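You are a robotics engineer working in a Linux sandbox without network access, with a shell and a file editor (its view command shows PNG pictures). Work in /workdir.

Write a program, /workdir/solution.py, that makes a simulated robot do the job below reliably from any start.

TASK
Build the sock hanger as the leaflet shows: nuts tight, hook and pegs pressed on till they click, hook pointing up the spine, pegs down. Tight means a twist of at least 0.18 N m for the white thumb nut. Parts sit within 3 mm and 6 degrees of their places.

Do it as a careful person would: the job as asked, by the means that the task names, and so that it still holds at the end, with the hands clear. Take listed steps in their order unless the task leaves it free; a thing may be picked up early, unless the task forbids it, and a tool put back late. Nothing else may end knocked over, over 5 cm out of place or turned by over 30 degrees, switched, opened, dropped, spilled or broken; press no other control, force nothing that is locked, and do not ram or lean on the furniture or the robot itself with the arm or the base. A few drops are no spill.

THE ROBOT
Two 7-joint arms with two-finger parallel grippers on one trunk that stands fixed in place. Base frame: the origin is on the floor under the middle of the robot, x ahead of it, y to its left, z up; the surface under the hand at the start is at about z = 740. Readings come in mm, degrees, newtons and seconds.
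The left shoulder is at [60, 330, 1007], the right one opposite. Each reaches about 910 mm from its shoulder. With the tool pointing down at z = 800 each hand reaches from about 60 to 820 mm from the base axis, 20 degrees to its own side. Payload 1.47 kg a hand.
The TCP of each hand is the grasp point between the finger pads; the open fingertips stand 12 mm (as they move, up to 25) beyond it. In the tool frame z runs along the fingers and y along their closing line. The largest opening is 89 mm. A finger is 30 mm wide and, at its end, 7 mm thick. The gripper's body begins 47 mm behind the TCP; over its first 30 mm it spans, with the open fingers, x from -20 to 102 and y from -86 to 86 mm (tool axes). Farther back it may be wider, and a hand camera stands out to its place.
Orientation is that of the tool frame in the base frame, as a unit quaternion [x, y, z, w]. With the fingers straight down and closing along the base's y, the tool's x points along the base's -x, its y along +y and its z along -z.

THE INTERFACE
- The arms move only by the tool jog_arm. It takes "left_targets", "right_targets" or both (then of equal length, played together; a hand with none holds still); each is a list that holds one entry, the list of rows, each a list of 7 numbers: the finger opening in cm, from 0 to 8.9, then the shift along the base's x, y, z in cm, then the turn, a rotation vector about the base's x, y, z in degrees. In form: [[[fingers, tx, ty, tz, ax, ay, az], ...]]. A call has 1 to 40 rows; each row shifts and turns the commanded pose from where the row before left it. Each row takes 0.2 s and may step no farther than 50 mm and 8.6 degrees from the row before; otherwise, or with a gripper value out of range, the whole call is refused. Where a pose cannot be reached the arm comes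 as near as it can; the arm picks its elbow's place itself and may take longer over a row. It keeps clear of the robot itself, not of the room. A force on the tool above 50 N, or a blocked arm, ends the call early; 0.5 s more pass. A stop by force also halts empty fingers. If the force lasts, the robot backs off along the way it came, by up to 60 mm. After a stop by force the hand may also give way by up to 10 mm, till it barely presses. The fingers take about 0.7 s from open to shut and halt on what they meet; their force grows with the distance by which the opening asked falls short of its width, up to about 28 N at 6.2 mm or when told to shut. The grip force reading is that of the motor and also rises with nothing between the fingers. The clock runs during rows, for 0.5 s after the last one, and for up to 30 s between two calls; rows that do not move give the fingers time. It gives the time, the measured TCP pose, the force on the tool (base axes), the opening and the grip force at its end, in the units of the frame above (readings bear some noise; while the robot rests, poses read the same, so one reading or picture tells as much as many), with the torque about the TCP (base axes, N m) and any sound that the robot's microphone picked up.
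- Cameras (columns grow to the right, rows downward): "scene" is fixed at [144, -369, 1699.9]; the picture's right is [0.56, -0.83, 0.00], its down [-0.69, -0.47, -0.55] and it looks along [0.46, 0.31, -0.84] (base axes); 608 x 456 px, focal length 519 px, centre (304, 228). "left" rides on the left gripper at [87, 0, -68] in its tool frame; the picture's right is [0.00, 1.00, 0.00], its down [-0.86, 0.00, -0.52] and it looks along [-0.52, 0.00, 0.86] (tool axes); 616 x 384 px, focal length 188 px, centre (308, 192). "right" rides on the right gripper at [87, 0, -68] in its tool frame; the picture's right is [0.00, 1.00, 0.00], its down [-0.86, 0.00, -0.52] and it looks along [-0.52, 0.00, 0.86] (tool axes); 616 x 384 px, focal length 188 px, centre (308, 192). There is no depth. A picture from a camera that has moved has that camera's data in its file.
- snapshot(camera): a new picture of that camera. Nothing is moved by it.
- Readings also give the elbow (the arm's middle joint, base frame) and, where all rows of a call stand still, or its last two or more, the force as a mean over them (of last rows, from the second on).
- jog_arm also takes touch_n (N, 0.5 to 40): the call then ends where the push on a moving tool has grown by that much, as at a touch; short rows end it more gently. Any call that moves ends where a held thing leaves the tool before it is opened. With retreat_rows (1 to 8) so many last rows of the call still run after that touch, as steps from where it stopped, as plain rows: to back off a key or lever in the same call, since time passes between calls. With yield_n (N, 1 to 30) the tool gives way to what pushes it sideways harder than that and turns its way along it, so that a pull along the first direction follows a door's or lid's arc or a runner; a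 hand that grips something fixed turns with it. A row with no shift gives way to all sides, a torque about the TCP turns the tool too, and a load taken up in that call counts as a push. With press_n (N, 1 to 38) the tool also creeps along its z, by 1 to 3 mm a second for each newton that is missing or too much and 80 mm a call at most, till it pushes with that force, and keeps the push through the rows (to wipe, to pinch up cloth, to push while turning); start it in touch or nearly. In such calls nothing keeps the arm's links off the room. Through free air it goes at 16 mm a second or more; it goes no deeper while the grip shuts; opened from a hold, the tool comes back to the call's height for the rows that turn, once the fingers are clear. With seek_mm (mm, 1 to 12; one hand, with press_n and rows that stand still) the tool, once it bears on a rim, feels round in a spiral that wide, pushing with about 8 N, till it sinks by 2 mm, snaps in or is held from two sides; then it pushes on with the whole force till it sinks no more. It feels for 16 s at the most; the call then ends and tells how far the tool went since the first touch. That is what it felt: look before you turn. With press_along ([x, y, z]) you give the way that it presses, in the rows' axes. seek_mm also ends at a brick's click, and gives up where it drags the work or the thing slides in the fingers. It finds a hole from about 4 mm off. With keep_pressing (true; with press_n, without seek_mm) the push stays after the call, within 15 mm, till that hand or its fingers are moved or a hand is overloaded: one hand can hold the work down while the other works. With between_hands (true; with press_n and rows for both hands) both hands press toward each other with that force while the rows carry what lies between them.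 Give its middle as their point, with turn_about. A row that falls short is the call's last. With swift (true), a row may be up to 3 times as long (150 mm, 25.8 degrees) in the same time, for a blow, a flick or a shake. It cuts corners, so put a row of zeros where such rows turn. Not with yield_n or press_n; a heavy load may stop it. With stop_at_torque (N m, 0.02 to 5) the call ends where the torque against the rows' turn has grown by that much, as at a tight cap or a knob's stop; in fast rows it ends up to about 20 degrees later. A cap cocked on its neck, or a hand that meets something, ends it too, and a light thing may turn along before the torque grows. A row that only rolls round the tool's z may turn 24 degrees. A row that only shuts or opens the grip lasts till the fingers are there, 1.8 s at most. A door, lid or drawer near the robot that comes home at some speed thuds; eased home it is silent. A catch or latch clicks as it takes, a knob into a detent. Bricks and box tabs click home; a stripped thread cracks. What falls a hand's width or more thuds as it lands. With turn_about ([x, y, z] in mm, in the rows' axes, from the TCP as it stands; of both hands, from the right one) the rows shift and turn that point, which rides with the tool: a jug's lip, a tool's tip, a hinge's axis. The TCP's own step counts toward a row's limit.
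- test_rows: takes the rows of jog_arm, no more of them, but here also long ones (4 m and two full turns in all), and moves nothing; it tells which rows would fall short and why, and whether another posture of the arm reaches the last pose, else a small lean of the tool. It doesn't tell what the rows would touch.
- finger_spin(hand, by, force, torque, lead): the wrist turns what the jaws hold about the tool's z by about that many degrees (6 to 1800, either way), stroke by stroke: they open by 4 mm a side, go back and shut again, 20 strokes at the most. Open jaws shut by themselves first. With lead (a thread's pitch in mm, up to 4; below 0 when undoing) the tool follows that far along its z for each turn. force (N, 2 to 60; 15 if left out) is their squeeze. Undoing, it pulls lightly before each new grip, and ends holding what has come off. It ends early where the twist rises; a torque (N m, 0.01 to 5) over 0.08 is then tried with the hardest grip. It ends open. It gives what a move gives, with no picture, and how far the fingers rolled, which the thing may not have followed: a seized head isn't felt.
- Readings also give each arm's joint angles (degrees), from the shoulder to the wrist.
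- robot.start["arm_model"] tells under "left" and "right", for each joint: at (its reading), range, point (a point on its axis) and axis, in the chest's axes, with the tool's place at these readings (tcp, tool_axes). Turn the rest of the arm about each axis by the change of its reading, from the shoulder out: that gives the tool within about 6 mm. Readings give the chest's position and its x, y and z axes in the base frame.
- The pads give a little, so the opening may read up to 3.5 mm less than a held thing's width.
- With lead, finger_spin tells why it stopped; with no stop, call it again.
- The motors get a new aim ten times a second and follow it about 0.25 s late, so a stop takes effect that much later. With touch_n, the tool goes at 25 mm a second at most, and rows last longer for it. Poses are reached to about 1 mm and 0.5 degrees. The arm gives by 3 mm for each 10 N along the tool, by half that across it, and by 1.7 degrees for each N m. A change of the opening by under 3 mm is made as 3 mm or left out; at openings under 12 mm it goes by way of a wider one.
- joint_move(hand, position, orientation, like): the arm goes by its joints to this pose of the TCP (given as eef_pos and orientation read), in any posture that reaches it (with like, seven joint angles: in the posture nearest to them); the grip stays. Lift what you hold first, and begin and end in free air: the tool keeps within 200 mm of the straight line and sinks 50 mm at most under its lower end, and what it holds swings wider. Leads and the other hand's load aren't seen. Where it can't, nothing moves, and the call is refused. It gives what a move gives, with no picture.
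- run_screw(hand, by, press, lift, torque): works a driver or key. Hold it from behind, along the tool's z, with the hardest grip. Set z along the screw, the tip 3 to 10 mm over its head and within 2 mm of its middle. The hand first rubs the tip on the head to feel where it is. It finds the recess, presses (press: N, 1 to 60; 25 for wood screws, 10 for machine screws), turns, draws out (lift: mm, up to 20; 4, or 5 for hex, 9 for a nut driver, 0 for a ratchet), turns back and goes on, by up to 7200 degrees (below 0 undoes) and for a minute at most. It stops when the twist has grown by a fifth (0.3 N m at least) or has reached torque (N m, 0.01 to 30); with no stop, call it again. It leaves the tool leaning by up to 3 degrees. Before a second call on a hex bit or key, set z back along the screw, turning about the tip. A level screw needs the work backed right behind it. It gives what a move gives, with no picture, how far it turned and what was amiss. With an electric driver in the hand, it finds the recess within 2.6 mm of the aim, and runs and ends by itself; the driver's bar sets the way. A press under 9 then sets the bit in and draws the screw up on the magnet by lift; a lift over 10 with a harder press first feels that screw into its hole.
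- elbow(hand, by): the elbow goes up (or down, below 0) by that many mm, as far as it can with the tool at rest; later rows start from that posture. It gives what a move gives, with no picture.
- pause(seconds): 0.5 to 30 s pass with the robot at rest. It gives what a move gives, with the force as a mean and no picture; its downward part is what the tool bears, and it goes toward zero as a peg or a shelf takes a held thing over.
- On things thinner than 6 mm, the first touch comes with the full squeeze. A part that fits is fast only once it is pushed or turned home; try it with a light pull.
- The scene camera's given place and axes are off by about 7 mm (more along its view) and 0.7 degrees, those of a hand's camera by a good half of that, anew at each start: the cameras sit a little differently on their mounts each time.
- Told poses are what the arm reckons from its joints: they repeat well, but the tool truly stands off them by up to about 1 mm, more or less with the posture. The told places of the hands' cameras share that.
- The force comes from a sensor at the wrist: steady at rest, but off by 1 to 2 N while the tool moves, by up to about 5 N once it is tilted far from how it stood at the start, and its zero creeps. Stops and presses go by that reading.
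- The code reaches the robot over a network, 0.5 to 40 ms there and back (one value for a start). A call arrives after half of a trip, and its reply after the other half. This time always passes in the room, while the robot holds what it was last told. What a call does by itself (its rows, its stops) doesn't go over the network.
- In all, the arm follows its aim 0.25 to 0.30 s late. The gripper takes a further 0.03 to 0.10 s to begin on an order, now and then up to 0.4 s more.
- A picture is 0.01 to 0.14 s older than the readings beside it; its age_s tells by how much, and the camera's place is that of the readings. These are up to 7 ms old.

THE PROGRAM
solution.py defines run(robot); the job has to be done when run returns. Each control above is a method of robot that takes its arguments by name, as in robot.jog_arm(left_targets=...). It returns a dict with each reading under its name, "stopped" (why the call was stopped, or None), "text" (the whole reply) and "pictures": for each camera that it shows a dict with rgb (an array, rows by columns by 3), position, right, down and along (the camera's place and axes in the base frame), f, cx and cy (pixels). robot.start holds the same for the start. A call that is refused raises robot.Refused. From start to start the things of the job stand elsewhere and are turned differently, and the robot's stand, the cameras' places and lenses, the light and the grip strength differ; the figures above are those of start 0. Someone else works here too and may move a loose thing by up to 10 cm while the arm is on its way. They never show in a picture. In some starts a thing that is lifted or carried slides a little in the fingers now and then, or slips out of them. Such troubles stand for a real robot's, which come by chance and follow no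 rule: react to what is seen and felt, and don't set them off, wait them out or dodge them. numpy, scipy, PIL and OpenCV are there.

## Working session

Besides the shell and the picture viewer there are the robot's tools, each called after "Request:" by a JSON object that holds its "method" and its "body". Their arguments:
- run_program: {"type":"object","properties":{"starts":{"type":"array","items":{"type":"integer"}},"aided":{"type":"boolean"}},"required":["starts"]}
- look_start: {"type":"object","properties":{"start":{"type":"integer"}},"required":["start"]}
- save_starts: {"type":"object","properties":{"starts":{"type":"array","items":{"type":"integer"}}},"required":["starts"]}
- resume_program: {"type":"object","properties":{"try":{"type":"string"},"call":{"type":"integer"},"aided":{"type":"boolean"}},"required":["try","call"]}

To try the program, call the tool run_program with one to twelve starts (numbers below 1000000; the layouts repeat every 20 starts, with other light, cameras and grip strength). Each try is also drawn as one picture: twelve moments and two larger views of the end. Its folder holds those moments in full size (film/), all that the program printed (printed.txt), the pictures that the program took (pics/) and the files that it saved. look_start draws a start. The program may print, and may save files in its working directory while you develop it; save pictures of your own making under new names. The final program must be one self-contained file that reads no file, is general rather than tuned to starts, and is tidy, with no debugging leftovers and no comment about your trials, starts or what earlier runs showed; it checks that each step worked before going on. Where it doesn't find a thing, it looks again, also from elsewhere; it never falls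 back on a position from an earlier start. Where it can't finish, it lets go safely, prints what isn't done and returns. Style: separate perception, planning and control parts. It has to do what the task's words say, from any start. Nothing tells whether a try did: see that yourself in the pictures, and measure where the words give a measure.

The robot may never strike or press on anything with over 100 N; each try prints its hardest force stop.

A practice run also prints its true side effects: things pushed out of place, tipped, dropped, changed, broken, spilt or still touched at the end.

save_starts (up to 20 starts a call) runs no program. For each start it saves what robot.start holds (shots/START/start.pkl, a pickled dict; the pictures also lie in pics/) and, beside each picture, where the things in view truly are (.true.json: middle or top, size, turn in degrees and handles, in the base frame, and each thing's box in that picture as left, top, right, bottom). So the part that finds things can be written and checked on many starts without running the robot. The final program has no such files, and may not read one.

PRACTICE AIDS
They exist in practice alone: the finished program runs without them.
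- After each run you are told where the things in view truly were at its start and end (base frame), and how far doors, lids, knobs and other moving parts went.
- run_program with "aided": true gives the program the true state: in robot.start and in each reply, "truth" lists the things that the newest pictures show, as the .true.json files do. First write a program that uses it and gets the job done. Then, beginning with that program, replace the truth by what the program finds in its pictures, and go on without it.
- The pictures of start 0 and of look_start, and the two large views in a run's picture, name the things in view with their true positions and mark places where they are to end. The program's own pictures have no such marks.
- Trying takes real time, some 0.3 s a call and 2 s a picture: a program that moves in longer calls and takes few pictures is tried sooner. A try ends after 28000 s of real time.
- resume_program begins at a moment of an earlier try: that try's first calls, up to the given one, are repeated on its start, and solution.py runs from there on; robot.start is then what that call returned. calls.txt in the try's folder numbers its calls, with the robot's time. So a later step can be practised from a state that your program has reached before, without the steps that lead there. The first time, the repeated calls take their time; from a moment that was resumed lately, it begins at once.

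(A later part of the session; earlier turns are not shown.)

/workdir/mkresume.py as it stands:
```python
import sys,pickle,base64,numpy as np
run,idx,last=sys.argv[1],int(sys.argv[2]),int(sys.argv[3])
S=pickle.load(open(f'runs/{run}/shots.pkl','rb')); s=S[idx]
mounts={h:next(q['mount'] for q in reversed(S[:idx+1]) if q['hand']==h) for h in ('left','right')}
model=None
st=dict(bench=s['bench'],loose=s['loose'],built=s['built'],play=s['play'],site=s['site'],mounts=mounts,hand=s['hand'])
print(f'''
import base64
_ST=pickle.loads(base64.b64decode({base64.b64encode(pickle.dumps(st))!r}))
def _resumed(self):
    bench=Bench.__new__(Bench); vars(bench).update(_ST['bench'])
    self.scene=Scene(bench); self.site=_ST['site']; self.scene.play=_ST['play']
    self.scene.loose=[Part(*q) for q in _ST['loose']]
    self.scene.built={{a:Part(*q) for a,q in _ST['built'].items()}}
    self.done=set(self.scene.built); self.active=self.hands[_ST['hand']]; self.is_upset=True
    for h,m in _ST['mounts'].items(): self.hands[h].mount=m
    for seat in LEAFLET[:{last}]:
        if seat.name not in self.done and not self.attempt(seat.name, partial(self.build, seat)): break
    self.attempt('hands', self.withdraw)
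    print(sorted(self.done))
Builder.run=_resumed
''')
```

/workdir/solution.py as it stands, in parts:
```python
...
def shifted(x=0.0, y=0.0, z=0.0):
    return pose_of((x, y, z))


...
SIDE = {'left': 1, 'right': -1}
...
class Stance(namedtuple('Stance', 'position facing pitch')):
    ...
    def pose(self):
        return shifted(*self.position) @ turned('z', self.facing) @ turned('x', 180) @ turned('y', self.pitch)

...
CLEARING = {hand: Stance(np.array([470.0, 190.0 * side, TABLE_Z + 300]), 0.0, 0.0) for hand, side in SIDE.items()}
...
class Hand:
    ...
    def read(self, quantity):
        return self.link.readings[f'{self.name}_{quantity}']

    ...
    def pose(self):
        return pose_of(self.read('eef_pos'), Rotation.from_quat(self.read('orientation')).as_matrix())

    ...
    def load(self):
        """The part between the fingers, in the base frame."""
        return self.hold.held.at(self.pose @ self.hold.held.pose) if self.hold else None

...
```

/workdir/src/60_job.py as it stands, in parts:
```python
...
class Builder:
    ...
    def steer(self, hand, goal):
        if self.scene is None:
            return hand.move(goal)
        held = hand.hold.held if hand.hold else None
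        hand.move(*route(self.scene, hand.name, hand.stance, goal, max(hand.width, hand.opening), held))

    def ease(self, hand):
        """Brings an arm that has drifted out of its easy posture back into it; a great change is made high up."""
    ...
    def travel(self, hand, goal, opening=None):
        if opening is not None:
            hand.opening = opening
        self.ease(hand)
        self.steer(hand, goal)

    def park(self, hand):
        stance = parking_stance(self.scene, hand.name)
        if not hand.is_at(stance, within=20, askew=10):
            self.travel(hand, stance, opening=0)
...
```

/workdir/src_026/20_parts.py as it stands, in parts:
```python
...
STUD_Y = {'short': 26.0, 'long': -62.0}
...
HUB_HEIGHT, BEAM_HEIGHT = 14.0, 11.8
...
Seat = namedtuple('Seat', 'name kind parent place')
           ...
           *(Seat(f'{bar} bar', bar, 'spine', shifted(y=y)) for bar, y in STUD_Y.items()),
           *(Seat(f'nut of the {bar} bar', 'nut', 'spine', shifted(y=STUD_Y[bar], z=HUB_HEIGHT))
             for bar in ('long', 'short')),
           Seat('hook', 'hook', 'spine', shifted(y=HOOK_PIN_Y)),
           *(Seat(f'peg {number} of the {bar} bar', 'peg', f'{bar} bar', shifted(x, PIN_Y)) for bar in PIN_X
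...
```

```bash
cd /workdir; for s in 60 63 67 76; do echo == $s; awk '/> square_up/{f=1} f' runs/032_start$s/trace.txt | grep -E "wrench \(|turn_about|scene|press_n" | sed 's/ q \[[^]]*\]//; s/{[^}]*}//; s/  */ /g' | cut -c1-110; done; for r in runs/02[0-4]_start*; do if [ $(grep -c "> wrench" $r/trace.txt) -gt 0 ]; then echo "$r: $(grep '= swing_of' $r/trace.txt | sed 's/.*-> //' | cut -d' ' -f1 | tr '\n' ' ')"; fi; done
```

```text
== 60
 1295.4 scene frame[-1.2,0.5,-0.5] err[-0.1,-0.6,-0.3,-0.6]tt0 play[-0.3,-1.4]
 1311.4 #571 jog_arm right 5 [537.5,-144.0,790.6] F [-3.9,-1.1,11.6] w 0.0 
 1314.8 > wrench (left -2.70 [544.36,-9.66,750.25])
 1317.3 #576 jog_arm left 5 [591.1,-12.0,777.3] F [4.5,1.5,0.2] w 22.1 
 1334.6 scene frame[1.7,-2.1,-0.9] err[-1.0,-1.5,-0.3,-0.4]tt0 play[-0.3,-1.5]
 1356.0 #597 jog_arm right 5 [538.1,-145.0,790.4] F [-3.6,-1.2,11.5] w 0.0 
 1359.4 > wrench (left -4.39 [547.69,-10.08,750.25])
 1361.9 #602 jog_arm left 5 [596.2,-13.1,778.3] F [7.0,0.5,0.2] w 22.4 
 1380.0 scene frame[2.5,-1.9,-1.3] err[-0.9,-0.6,-0.3,0.3]tt0 play[-0.4,-1.4]
 1400.9 #624 jog_arm right 5 [539.5,-144.9,790.4] F [-3.8,-1.4,11.5] w 0.0 
 1404.4 > wrench (left -5.66 [551.46,-10.07,750.25])
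 1407.2 #629 jog_arm left 5 [600.0,-15.3,777.4] F [7.8,0.5,0.3] w 22.4 
 1424.1 scene frame[3.8,-3.4,-2.1] err[-0.9,-0.4,-0.3,0.2]tt0 play[-0.4,-1.5]
 1444.9 #650 jog_arm right 5 [540.2,-144.9,790.5] F [-3.0,-0.7,11.1] w 0.0 
 1448.3 > wrench (left -5.63 [557.02,-10.40,750.25])
 1450.9 #655 jog_arm left 5 [604.9,-16.8,777.8] F [7.1,0.0,0.3] w 22.4 
== 63
 1179.0 scene frame[4.1,-3.0,-2.5] err[-0.7,-0.9,-0.9,-0.1]tt0 play[-0.3,-1.3]
 1190.2 #506 jog_arm right 5 [504.7,-136.4,790.2] F [-2.9,-1.7,11.1] w 0.0 
 1193.7 > wrench (left -2.16 [495.32,-1.99,749.65])
 1196.2 #511 jog_arm left 5 [541.3,2.0,776.9] F [4.0,1.4,0.9] w 21.9 
 1212.2 scene frame[2.6,-0.6,-0.7] err[-0.3,-0.1,-0.9,0.4]tt0 play[-0.3,-1.3]
 1225.9 #525 jog_arm right 5 [506.5,-135.8,790.2] F [-0.7,-1.6,9.4] w 0.0 
 1229.3 > wrench (left -3.24 [498.28,-1.96,749.65])
 1232.3 #530 jog_arm left 5 [544.9,1.5,776.2] F [4.8,0.7,0.8] w 21.9 
 1248.3 scene frame[3.3,-1.4,-1.2] err[-0.6,-0.6,-0.9,0.2]tt0 play[-0.3,-1.3]
 1262.0 #544 jog_arm right 5 [507.2,-136.6,790.1] F [-1.4,-1.7,10.1] w 0.0 
 1265.4 > wrench (left -4.42 [501.47,-2.20,749.65])
 1268.0 #549 jog_arm left 5 [550.2,-0.3,776.4] F [5.5,1.5,1.2] w 22.4 
 1284.0 scene frame[4.9,-2.1,-1.7] err[0.3,-0.7,-0.9,0.7]tt0 play[-0.3,-1.3]
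 1297.7 #563 jog_arm right 5 [507.8,-136.8,790.1] F [-2.9,-1.3,10.8] w 0.0 
 1301.2 > wrench (left -5.18 [506.21,-2.57,749.65])
 1303.8 #568 jog_arm left 5 [555.2,-2.3,776.6] F [7.2,0.6,1.5] w 22.4 
== 67
 1096.5 scene frame[-0.7,-0.5,0.4] err[-0.2,-0.1,-1.5,-0.4]tt0 play[0.3,-0.6]
 1107.5 #487 jog_arm right 5 [496.0,-130.5,789.8] F [-2.5,-1.0,9.9] w 0.0 
 1111.0 > wrench (left -1.98 [495.30,4.71,749.05])
 1113.5 #492 jog_arm left 5 [540.5,5.0,775.7] F [3.9,0.8,-1.2] w 22.0 
 1123.1 scene frame[1.4,-0.6,-0.3] err[-0.3,-0.1,-1.5,-0.6]tt0 play[0.3,-0.7]
 1131.7 #503 jog_arm right 5 [498.0,-130.0,789.5] F [-2.9,-1.2,10.3] w 0.0 
 1135.1 > wrench (left -2.93 [497.37,4.54,749.05])
 1137.7 #508 jog_arm left 5 [544.2,4.6,775.6] F [5.9,1.2,0.1] w 22.0 
 1148.5 scene frame[2.1,-1.1,-0.8] err[0.5,0.0,-1.5,-0.2]tt0 play[0.2,-0.8]
 1157.2 #520 jog_arm right 5 [498.5,-130.5,789.6] F [-4.2,-2.4,11.1] w 0.0 
 1160.6 > wrench (left -4.00 [500.00,4.42,749.05])
 1163.3 #525 jog_arm left 5 [547.2,3.3,775.8] F [7.2,-0.1,-0.9] w 22.4 
 1174.2 scene frame[3.8,-2.0,-1.4] err[-0.2,-0.6,-1.5,-0.4]tt0 play[0.2,-0.8]
 1183.0 #537 jog_arm right 5 [499.7,-130.9,789.5] F [-4.0,-2.7,11.0] w 0.0 
 1186.5 > wrench (left -4.91 [504.32,4.17,749.05])
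 1189.2 #542 jog_arm left 5 [551.1,1.2,776.0] F [6.7,0.3,-0.9] w 22.4 
== 76
 1447.5 scene frame[-0.5,-0.4,0.5] err[-0.9,-1.6,-1.0,0.1]tt0 play[-0.3,-1.1]
 1465.5 #615 jog_arm right 5 [497.2,-137.2,790.1] F [-2.3,-0.9,9.3] w 0.0 
 1469.0 > wrench (left -2.30 [512.06,-3.62,749.55])
 1471.4 #620 jog_arm left 5 [558.6,-7.0,776.4] F [3.3,1.1,0.8] w 21.9 
 1485.8 scene frame[2.2,-0.4,-1.0] err[-0.0,-0.9,-1.0,-0.4]tt0 play[-0.3,-1.1]
 1504.2 #637 jog_arm right 5 [498.3,-136.6,790.2] F [-3.8,-2.0,11.7] w 0.0 
 1507.8 > wrench (left -3.54 [514.19,-3.77,749.55])
 1510.2 #642 jog_arm left 5 [561.5,-8.2,775.8] F [5.9,1.0,0.9] w 21.9 
 1526.0 scene frame[3.0,-1.0,-1.4] err[-0.1,-1.2,-1.0,-0.4]tt0 play[-0.2,-1.0]
 1544.4 #660 jog_arm right 5 [500.0,-137.2,790.1] F [-3.3,-0.9,11.1] w 0.0 
 1548.0 > wrench (left -5.06 [518.40,-3.02,749.55])
 1550.4 #665 jog_arm left 5 [566.0,-9.8,776.4] F [7.4,0.6,0.5] w 22.5 
 1565.0 scene frame[4.2,-3.2,-2.4] err[-0.8,-0.6,-1.0,-0.3]tt0 play[-0.2,-0.9]
 1583.4 #682 jog_arm right 5 [500.6,-136.5,790.2] F [-2.4,-0.9,9.2] w 0.0 
 1587.0 > wrench (left -5.15 [523.79,-4.12,749.55])
 1589.4 #687 jog_arm left 5 [571.3,-12.4,776.6] F [8.0,0.4,0.7] w 22.5 
runs/021_start25: 2.50 2.53 2.54 2.49 
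runs/021_start27: 1.98 2.08 0.21 
runs/021_start29: 2.52 1.11 0.59 
runs/021_start30: 1.59 1.42 1.54 1.38 
runs/021_start34: 2.51 2.46 2.52 2.55 
runs/021_start35: 2.45 1.76 1.72 1.37 
runs/021_start36: 2.21 -0.61 
runs/021_start39: 1.21 0.33 
runs/024_start30: 1.30 1.13 -0.58 
runs/024_start31: 2.50 2.49 2.45 2.45 2.45 2.42 
runs/024_start40: 2.22 0.37 
runs/024_start45: 2.50 2.44 1.65 1.14 0.84 
runs/024_start48: 2.43 2.46 2.48 2.22 2.23 2.22 
runs/024_start57: 1.45 1.60 1.64 1.56 1.59 1.60 grep: runs/022_start30/trace.txt: No such file or directory
bash: [: -gt: unary operator expected
grep: runs/023_start30/trace.txt: No such file or directory
bash: [: -gt: unary operator expected
```

```bash
cd /workdir; for r in runs/025_start* runs/026_start*; do echo $r; grep -E "^(long bar|nut of).*\[" $r/printed.txt | cut -c1-90; done; grep finger_spin runs/032_start60/trace.txt | sed 's/ q \[[^]]*\]//; s/{[^}]*}//; s/  */ /g' | cut -c1-220; grep -h finger_spin runs/032_start60/calls.txt | head -3
```

```text
runs/025_start*
runs/026_start44
long bar [0.24, 0.27] [0.0, 0.0, 215.0, -29.0]
nut of the long bar [1.27, -0.13] [1.0, 0.0, 216.0, -88.0]
nut of the short bar [0.39, 0.53] [0.0, 0.0, 194.0, -87.0]
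runs/026_start48
runs/026_start57
long bar [-0.23, -0.7] [0.0, -1.0, 119.0, 252.0]
nut of the long bar [-0.82, -0.65] [-1.0, -1.0, 53.0, 250.0]
nut of the short bar [-0.38, -0.66] [0.0, -1.0, 53.0, -40.0]
runs/026_start58
long bar [0.16, 0.27] [0.0, 0.0, 124.0, 186.0]
nut of the long bar [0.02, -0.01] [0.0, 0.0, 54.0, 187.0]
nut of the short bar [-0.08, -0.03] [0.0, 0.0, 55.0, 74.0]
 410.1 #179 finger_spin left 0 [547.5,-11.0,797.0] F [-0.2,-0.2,0.4] w 41.3 1080.0
 470.4 #180 finger_spin left 0 [547.3,-10.9,794.2] F [-0.2,-0.2,0.2] w 40.8 900.0
 503.6 #181 finger_spin left 0 [549.1,-8.8,794.3] F [-0.1,0.0,0.4] w 40.8 the twist at the wrist rose to the torque asked for 182.0
 618.9 #215 finger_spin left 0 [638.2,-9.6,796.9] F [-0.5,-0.4,0.4] w 40.8 1070.0
 680.6 #216 finger_spin left 0 [637.9,-9.9,794.5] F [-0.4,-0.2,0.4] w 40.8 900.0
 713.2 #217 finger_spin left 0 [637.3,-9.5,793.9] F [-0.4,-0.2,0.4] w 40.8 the twist at the wrist rose to the torque asked for 182.0
179 410.1 s finger_spin
180 470.4 s finger_spin
181 503.6 s finger_spingrep: runs/025_start*/printed.txt: No such file or directory
```

```bash
cd /workdir; rm -rf src_032; cp -r src src_032; python3 - <<'E'
def sub(path, a, b):
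    s=open(path).read(); assert s.count(a)==1,(path,a,s.count(a)); open(path,'w').write(s.replace(a,b))
J='src/60_job.py'
sub(J,'''        self.ease(hand)
        self.steer(hand, goal)
''','''        self.ease(hand)
        if SIDE[hand.name] * (goal.position[1] - hand.pose[1, 3]) > 440:    # in one go, the elbow would drift to a wall
            self.steer(hand, CLEARING[hand.name])
            self.ease(hand)
        self.steer(hand, goal)
''')
sub('src/20_parts.py','''           *(Seat(f'nut of the {bar} bar', 'nut', 'spine', shifted(y=STUD_Y[bar], z=HUB_HEIGHT))
             for bar in ('long', 'short')),
''','''           *(Seat(f'nut of the {bar} bar', 'nut', 'spine', shifted(y=y, z=HUB_HEIGHT)) for bar, y in STUD_Y.items()),
''')
E
./build.sh dbg; python3 mkresume.py 032_start76 9 0 >> solution.py 2>/dev/null || echo retry; python3 - <<'E'
import pickle
S=pickle.load(open('/workdir/runs/032_start76/shots.pkl','rb')); print([i for i,s in enumerate(S) if s['site'] is not None][:2])
E
```

```text
2371 solution.py
[16, 17]
```

```bash
cd /workdir; ls; wc -l src/*.py; cat build.sh; cat cut.py; cat judge.py
```

```text
base.py
build.sh
cut.py
dbg_tail.py
dev.py
dimfit.py
exp.py
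fit0.pkl
judge.py
last.sh
mkresume.py
mont.py
pics
rect.py
runs
shots
solution.py
solution_021_dbg.py
src
src_016
src_021
src_024
src_026
src_032
start0
summ.py
t1.py
t10.py
t11.py
t12.py
t13.py
t14.py
t15.py
t16.py
t17.py
t18.py
t19.py
t2.py
t20.py
t21.py
t22.py
t23.py
t24.py
t25.py
t26.py
t27.py
t28.py
t29.py
t3.py
t30.py
t31.py
t4.py
t5.py
t6.py
t7.py
t8.py
t9.py
v
vis.py
xlib.py
   100 src/00_head.py
   139 src/10_robot.py
   228 src/20_parts.py
   705 src/30_perception.py
   470 src/40_planning.py
   243 src/50_control.py
   397 src/60_job.py
  2282 total
#!/bin/bash
cd /workdir; cat src/*.py > solution.py
[ "$1" = dbg ] && cat dbg_tail.py >> solution.py
[ -n "$2" ] && echo "$2" >> solution.py
python3 -c "import solution" && wc -l solution.py
def _cut_run(self):
    self.attempt('bench', self.prepare)
    for n,seat in enumerate(LEAFLET[:5]):
        if not self.attempt(seat.name, partial(self.build, seat)): break
        if n>=2:
            picture=self.look(self.go(*overseeing_stance(self.scene), opening=60))
            print(seat.name,[None if (v:=self.scene.swing_of(k,picture)) is None else round(v,2) for k in ('short','long')],_swing_truth())
    self.attempt('hands', self.withdraw)
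Builder.run=_cut_run
"""end state of aided runs, from the last truth lists: swing of the bars and deviation of the pegs"""
import sys,pickle,numpy as np
from scipy.optimize import least_squares
NAME={'white hanger spine':'spine','long teal bar':'long','short teal bar':'short','pink hanger peg':'peg','white hanger hook':'hook','white thumb nut':'nut'}
def rot(a): a=np.radians(a); return np.array([[np.cos(a),-np.sin(a)],[np.sin(a),np.cos(a)]])
def wr(a): return (a+180)%360-180
PIN={'short':(48,104),'long':(36,85,134)}; SY={'short':26,'long':-62}
def judge(T):
    g=lambda k:[t for t in T if t[0]==k]
    if [len(g(k)) for k in ('spine','long','short','peg','hook','nut')]!=[1,1,1,10,1,2]: return None
    sp=g('spine')[0]
    loc=lambda c,v: rot(-v[2])@(np.array(c[:2])-v[:2])
    v0=np.r_[sp[1][:2],sp[2]]
    slots=[(b,s*x) for b in PIN for x in PIN[b] for s in (-1,1)]
    pegs=[]
    for t in g('peg'):
        ring=np.array(t[1][:2])-rot(t[2])@(0,-25.7)
        pegs.append((t,ring,min(slots,key=lambda s:np.linalg.norm(loc(ring,v0)-(s[1],SY[s[0]]-15)))))
    def res(v):
        r=[*(np.array(sp[1][:2])-v[:2]),wr(sp[2]-v[2])]
        for t in g('nut'): l=loc(t[1],v); r+=[l[0],l[1]-(26 if l[1]>-18 else -62)]
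        t=g('hook')[0]; l=loc(np.array(t[1][:2])-rot(t[2])@(0,33),v); r+=[.5*l[0]]
        for b,a in (('short',v[3]),('long',v[4])):
            t=g(b)[0]; r+=[*(loc(t[1],v)-(0,SY[b])-rot(a)@(0,-6)),wr(t[2]-v[2]-a)]
        for t,ring,(b,x) in pegs: r+=[*(.7*(loc(ring,v)-(0,SY[b])-rot(v[3] if b=='short' else v[4])@(x,-15)))]
        return r
    v=least_squares(res,np.r_[v0,0,0]).x
    dev=[np.linalg.norm(loc(t[1],v)-(x,SY[b]-15-25.7)) for t,ring,(b,x) in pegs]
    own=[np.linalg.norm(loc(t[1],v)-(0,SY[b])-rot(v[3] if b=='short' else v[4])@(x,-40.7)) for t,ring,(b,x) in pegs]
    ang=[abs(wr(t[2]-v[2])) for t in g('peg')+g('hook')]
    zs=sorted({(t[0],t[1][2]) for t in T})
    ok=len({s for _,_,s in pegs})==10 and all(t[1][2]==756 for t in g('peg')) and all(t[1][2]==773 for t in g('nut')) and g('hook')[0][1][2]==758
    return f"swing short {v[3]:.2f} long {v[4]:.2f} | peg off: to spine {max(dev):.1f} to own bar {max(own):.1f} | worst angle {max(ang):.1f} | heights {'ok' if ok else zs}"
if __name__=='__main__':
    for d in sys.argv[1:]:
        S=pickle.load(open(d+'/shots.pkl','rb'))
        for s in S[::-1][:6]:
            r=judge([(NAME[t['name']],t['centre'],t['yaw']) for t in s['truth'] if t['name'] in NAME])
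            if r: break
        print(d,r)
```

```bash
cd /workdir; cat src/60_job.py
```

```text
# ======================================================================================================
# The job
# ======================================================================================================

TRIES_PER_STEP, MOVES_PER_SEAT = 10, 12
SQUARE_ENOUGH = 0.9     # degrees; this keeps the outermost pegs within about 2 mm of their places


class Builder:
    def __init__(self, robot):
        self.link = Link(robot)
        self.hands = {name: Hand(self.link, name) for name in SIDE}
        self.active = self.hands['right']
        self.scene = self.site = None
        self.done = set()               # the seats whose parts are fast
        self.failed_holds, self.failed_eyes = [], []
        self.cramped = set()            # pairs of a hand and a kind of part for which it found no room
        self.is_upset = False

    # ---- Getting about and looking

    def steer(self, hand, goal):
        if self.scene is None:
            return hand.move(goal)
        held = hand.hold.held if hand.hold else None
        hand.move(*route(self.scene, hand.name, hand.stance, goal, max(hand.width, hand.opening), held))

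    def ease(self, hand):
        """Brings an arm that has drifted out of its easy posture back into it; a great change is made high up."""
        is_upright = abs(hand.stance.pitch) < 35
        angle, sway = hand.drift()
        with suppress(Refusal):
            if angle > 22 and (sway > 30 or not is_upright):
                hand.lift_elbow()
                angle, sway = hand.drift()
            if angle < (22 if is_upright else 80):
                return
            if sway < 30:
                hand.rise(sway + 10)
                return hand.swing_to(hand.stance)
            with suppress(Setback):
                self.steer(hand, CLEARING[hand.name])
            hand.swing_to(CLEARING[hand.name])

    def travel(self, hand, goal, opening=None):
        if opening is not None:
            hand.opening = opening
        self.ease(hand)
        if SIDE[hand.name] * (goal.position[1] - hand.pose[1, 3]) > 440:    # in one go, the elbow would drift to a wall
            self.steer(hand, CLEARING[hand.name])
            self.ease(hand)
        self.steer(hand, goal)

    def park(self, hand):
        stance = parking_stance(self.scene, hand.name)
        if not hand.is_at(stance, within=20, askew=10):
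            self.travel(hand, stance, opening=0)

    def go(self, name, goal, opening=None):
        """Brings one hand to the goal, once the other is out of its way."""
        for hand in self.hands.values():
            if hand.name != name:
                self.park(hand)
        self.active = self.hands[name]
        self.travel(self.active, goal, opening)
        return self.active

    def look(self, hand):
        picture = hand.picture()
        self.scene.update(picture, hand.load)
        return picture

    def aim_at(self, spot, merit_of=lambda eye: 0.0):
        """Brings a camera close to the spot, but not to a place that its hand has failed to reach."""
        def merit_by_now(eye):
            return merit_of(eye) - 3 * sum(np.linalg.norm(eye - failed) < 50 for failed in self.failed_eyes)

        name, stance = viewpoint(self.scene, spot, self.active.name, merit_by_now)
        self.failed_eyes.append(apply(stance.pose, CAMERA[:3, 3]))
        hand = self.go(name, stance, opening=0)
        self.failed_eyes.pop()
        return hand

    def look_at(self, spot):
        return self.look(self.aim_at(spot))

    def survey(self):
        return [(name, self.go(name, stance, opening=0).picture()) for name in SIDE for stance in survey_stances(name)]

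    def search_for(self, kind):
        """Looks the table over, from above and then from close by, until another loose part of that kind shows."""
        known = self.scene.loose_ones(kind)
        names = sorted(SIDE, key=lambda name: name != self.active.name)
        views = [partial(self.go, name, stance, opening=0) for name in names for stance in survey_stances(name)]
        for take_view in views + [partial(self.aim_at, spot) for spot in search_spots(self.scene)]:
            with suppress(Setback):
                self.look(take_view())
            if any(part not in known for part in self.scene.loose_ones(kind)):
                return
        raise Setback('the part is nowhere to be seen')

    # ---- Getting to know the bench

    def map_out(self, pictures, board_z):
        self.scene = Scene(Bench(pictures, board_z))
        for picture in pictures:
            self.scene.update(picture)

    def probe_board(self, name):
        stance = probing_stance(self.scene, name)
        hand = self.go(name, stance.raised(25), opening=0)
        height = hand.feel_toward(stance.raised(-25), force=3)
        hand.rise(HEADROOM)
        if height < 2:
            raise Setback('the board is not where it shows')
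        return self.scene.bench.board_z - 25 + height

    def calibrate_camera(self, name):
        targets = [part for part in self.scene.loose if part.kind != 'nut' and self.scene.bench.bears_level(part)]
        for tour in calibration_tours(self.scene, name, targets)[:5]:
            pictures = [self.go(name, stance, opening=0).picture() for stance in tour]
            if (mount := calibrate(pictures, targets)) is not None:
                self.hands[name].mount = mount
                return pictures
        raise Setback(f'the {name} camera finds nothing to be checked against')

    def prepare(self):
        """Maps the bench, feels the height of the board, and finds how the cameras sit."""
        self.scene = None
        for hand in self.hands.values():
            hand.mount, hand.opening = np.zeros(6), 0
            hand.move(*way_in(hand.name, hand.stance))
        overview = self.survey()
        pictures = [picture for _, picture in overview]
        self.map_out(pictures, TABLE_Z + BOARD_THICKNESS)
        board_z = self.probe_board('right')
        self.map_out(pictures, board_z)
        close_ups = self.calibrate_camera('right') + self.calibrate_camera('left')
        for name, picture in overview:
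            picture.pose = picture.told @ twisted(self.hands[name].mount)
        self.map_out(pictures, board_z)
        for picture in close_ups:
            self.scene.update(picture)
        self.site = choose_site(self.scene)

    # ---- Taking and laying down

    def bias(self, hold):
        """Holds like one that failed cost more; the one that the hand is already over costs less."""
        def is_like(name, stance, within):
            return (name == hold.hand and gap(stance.position, hold.stance.position) < within
                    and abs(wrapped(stance.facing - hold.stance.facing)) < 20
                    and abs(stance.pitch - hold.stance.pitch) < 8)
        return (4 * sum(is_like(failed.hand, failed.stance, 8) for failed in self.failed_holds)
                + 8 * (not hold.fits and (hold.hand, hold.held.kind) in self.cramped)
                + 0.4 * (hold.hand != self.active.name) - 0.6 * is_like(self.active.name, self.active.stance, 15))

    def examine(self, part, picture):
        """Finds out exactly how the part lies, beginning with a close picture of it."""
        if part.examined:
            fit([part], [picture], LYING, NARROW_SEARCH)
        elif not self.scene.lies_flat(part, picture):
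            pictures = [picture] + [self.aim_at(part.middle, merit_of).picture() for merit_of in side_views(part)]
            if not self.scene.find_attitude(part, pictures):
                self.scene.loose.remove(part)

    def take(self, part, pose):
        """Picks the part up and returns the hand; None if a closer look calls for a new plan."""
        seen_from = None
        for _ in range(5):
            hold = best_hold(self.scene, part, pose, self.bias)
            if hold is None and part.examined:
                return None
            if hold and seen_from and self.active.is_at(hold.stance.raised(HEADROOM), within=20, askew=25):
                break
            if hold:
                picture = self.look(self.go(hold.hand, hold.stance.raised(HEADROOM), hold.opening))
            else:
                picture = self.look_at(part.middle)
            stance = self.active.stance
            if part in self.scene.loose:
                self.examine(part, picture)
            if part not in self.scene.loose:
                return None
            seen_from = hold and self.active.is_at(stance, within=2)
        else:
            raise Setback('the part looks different from each side')
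        self.failed_holds.append(hold)
        part.examined = False
        try:
            self.active.grasp(hold, lift=0 if is_on_stud(part, pose) else HEADROOM)
        finally:
            if self.active.hold:
                self.scene.loose.remove(part)
        self.failed_holds.pop()
        return self.active

    def lay_down(self, hand, goal):
        """Lays the held part on free ground, handy for taking it on to `goal`; failing that, back where it was."""
        place = partial(resting_place, self.scene, hand.load, hand.hold)
        stance = place(finished_hanger(self.scene, self.site), goal)
        if stance is None:
            self.cramped.add((hand.name, hand.load.kind))
            stance = place([], goal) or hand.hold.stance
        self.go(hand.name, stance.raised(HEADROOM))
        hand.set_down(stance)
        part = hand.load
        hand.let_go()
        hand.rise(HEADROOM)
        self.scene.loose.append(self.scene.come_to_rest(part))

    # ---- Building

    def line_up(self, hand, seat):
        """The stance that seats the held part, from a picture that shows both it and the seat."""
        goal = stance_for(hand.hold.held, seat_pose(self.scene, seat, self.site), hand.name)
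        for _ in range(4):
            self.go(hand.name, goal.raised(FITS[seat.kind].entry + 14))
            picture = hand.picture()
            held = hand.hold.held if seat.kind == 'nut' else refit_held(hand.hold.held, hand.pose, picture)
            if held is None or tilt_of(hand.pose @ held.pose) > 5:
                raise Setback('the part has shifted in the fingers')
            hand.hold = hand.hold._replace(held=held)
            self.scene.update(picture, hand.load)
            pose = self.scene.locate_seat(seat, picture.behind(hand.load.bodies))
            if pose is None or in_the_way(self.scene, seat.kind, pose, margin=3):
                raise Setback('the seat is not to be seen or not free')
            before, goal = goal, stance_for(held, pose, hand.name)
            if gap(before.position, goal.position) < 6:
                return goal
        raise Setback('the seat does not stay put')

    def put_in(self, hand, seat):
        """Puts the held part in its seat and lets go."""
        clicks, pose = self.link.clicks, seat_pose(self.scene, seat, self.site)
        if seat.parent is None:
            goal = stance_for(hand.hold.held, pose, hand.name)
            self.go(hand.name, goal.raised(HEADROOM)).set_down(goal)
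        elif is_on_stud(hand.load, pose):
            hand.straighten(pose)
        elif not any(hand.slip_on(self.line_up(hand, seat), FITS[seat.kind]) for _ in range(2)):
            raise Setback('the part does not go on')
        self.scene.build_in(seat, level(*hand.load.pose[:2, 3], self.scene.bench.board_z, yaw_of(hand.load.pose)))
        hand.let_go()
        hand.rise(24)
        if self.link.clicks > clicks and seat.kind in PRESSES:
            self.done.add(seat.name)

    def check(self, seat, picture):
        """The seat's pose, if one of two looks shows its part lying right in it; else the part counts as loose."""
        for is_second in (False, True):
            if is_second:
                picture = self.look_at(self.scene.built[seat.name].middle)
            if (place := self.scene.locate_seat(seat, picture)) is not None:
                distance, angle = self.scene.misfit(seat.kind, place, picture)
                if distance < 3 and angle < 4.5:
                    return place
        if place is None:
            raise Setback('the seat is not to be seen')
        self.done.discard(seat.name)
        self.scene.take_out(seat)
        raise Setback('the part does not lie right in its seat')

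    @contextmanager
    def hanger_held_down(self, bar, stance_of, opening):
        """While one hand pins that bar, gives the other, which waits over its stance, and its picture."""
        holder, hand = (self.hands[name] for name in two_handed_roles(self.scene, bar, stance_of))
        stance = holding_stance(self.scene, holder.name, bar, stance_of(hand.name))
        self.go(hand.name, stance_of(hand.name).raised(HEADROOM), opening)
        self.travel(holder, stance.raised(HEADROOM), opening=0)
        holder.hold_down(stance)
        picture = hand.picture().behind(holder.bodies)
        self.scene.follow_assembly(picture)
        yield hand, picture
        hand.rise(HEADROOM)
        holder.rise(HEADROOM)
        self.park(holder)

    def tighten(self, seat, picture):
        """Spins a nut tight. The other bar is the one pinned: a bar that bears the twist is clamped askew."""
        nut_pose = self.check(seat, picture)
        other_bar = next(bar for bar, y in STUD_Y.items() if y != seat.place[1, 3])
        with self.hanger_held_down(other_bar, partial(spinning_stance, nut_pose), opening=42) as (hand, picture):
            if (nut_pose := self.scene.locate_seat(seat, picture)) is None:
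                raise Setback('the nut is not to be seen')
            hand.reach_down(spinning_stance(nut_pose, hand.name))
            is_tight = hand.screw_down()
        self.look(hand)
        if not is_tight:
            raise Setback('the nut does not come tight')

    def press_on(self, seat, picture):
        """Presses a hook or peg till it clicks; one that won't counts as loose, to be examined and put on anew."""
        for _ in range(2):
            part = Part(seat.kind, self.check(seat, picture))
            name, stance, opening = pressing_stance(self.scene, part, (self.active.name, *SIDE))
            if self.go(name, stance.raised(14), opening).click_home(stance):
                return
            picture = self.look_at(part.middle)
        self.scene.take_out(seat)
        raise Setback('the part does not click')

    def fill(self, seat):
        for _ in range(MOVES_PER_SEAT):
            part, pose = next_part(self.scene, seat, self.site, self.bias)
            if part is None and self.scene.lacks(seat.kind):
                self.search_for(seat.kind)
            elif part is None:
                for part in self.scene.loose_ones(seat.kind):
                    part.examined = False
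                raise Setback('no hand can get hold of the part')
            elif hand := self.take(part, pose):
                if hand.hold.fits or is_on_stud(hand.load, pose):
                    return self.put_in(hand, seat)
                self.lay_down(hand, part.middle if pose is None else pose[:3, 3])
        raise Setback('no part gets to the seat')

    def build(self, seat):
        if seat.name in self.scene.built:
            picture = self.look_at(self.scene.built[seat.name].middle)
        else:
            self.fill(seat)
            picture = self.look(self.active)
        if seat.kind == 'nut':
            self.tighten(seat, picture)
        elif seat.kind in PRESSES and seat.name not in self.done:
            self.press_on(seat, picture)
        elif seat.parent:
            self.check(seat, picture)
        self.done.add(seat.name)

    def square_up(self):
        """Turns the spine square to the long bar again, which swings on its stud when the nuts are tightened.

        The arms give way before the bar slips under its nut; what one round loses that way, the next one adds.
        """
        turn = before = 0.0
        for _ in range(4):
            swing = self.scene.swing_of('long', self.look(self.go(*overseeing_stance(self.scene), opening=60)))
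            if swing is None:
                raise Setback('the hanger is not to be seen')
            if abs(swing) < SQUARE_ENOUGH:
                return
            lost = np.sign(turn) * (turn - (before - swing))
            turn, before = swing + np.sign(swing) * np.clip(lost, 1, 4), swing
            with self.hanger_held_down('long', lambda name: squaring_stance(self.scene), opening=36) as (hand, _):
                hand.reach_down(squaring_stance(self.scene))
                hand.wrench(turn, apply(self.scene.built['spine'].pose, (0, STUD_Y['long'], 0)))
        print('The long bar may be left a little out of square.')

    def recover(self):
        """Brings the hands up, lays down what they hold, and looks at what has happened."""
        for hand in self.hands.values():
            if not hand.has_its_load:
                hand.hold = None
            if hand.pose[2, 3] < self.scene.bench.board_z + HEADROOM + 20:
                hand.rise(HEADROOM)
        hand = self.active
        if hand.hold:
            self.lay_down(hand, hand.load.middle)
        self.look(hand)

    def withdraw(self):
        for hand in self.hands.values():
            self.park(hand)

    def attempt(self, what, step):
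        for _ in range(TRIES_PER_STEP):
            try:
                if self.is_upset:
                    self.recover()
                self.is_upset = False
                step()
                return True
            except Setback as setback:
                self.is_upset = self.site is not None
                print(f'{what}: {setback}')
        return False

    def run(self):
        if self.attempt('bench', self.prepare):
            for seat in LEAFLET:
                if not self.attempt(seat.name, partial(self.build, seat)) and seat.kind != 'peg':
                    break
            else:
                self.attempt('long bar', self.square_up)
        if not self.attempt('hands', self.withdraw):
            with suppress(Setback):
                self.active.put_down_here()
        undone = [seat.name for seat in LEAFLET if seat.name not in self.done]
        print('Not done: ' + ', '.join(undone) if undone else 'The sock hanger is built.')


def run(robot):
    Builder(robot).run()
```

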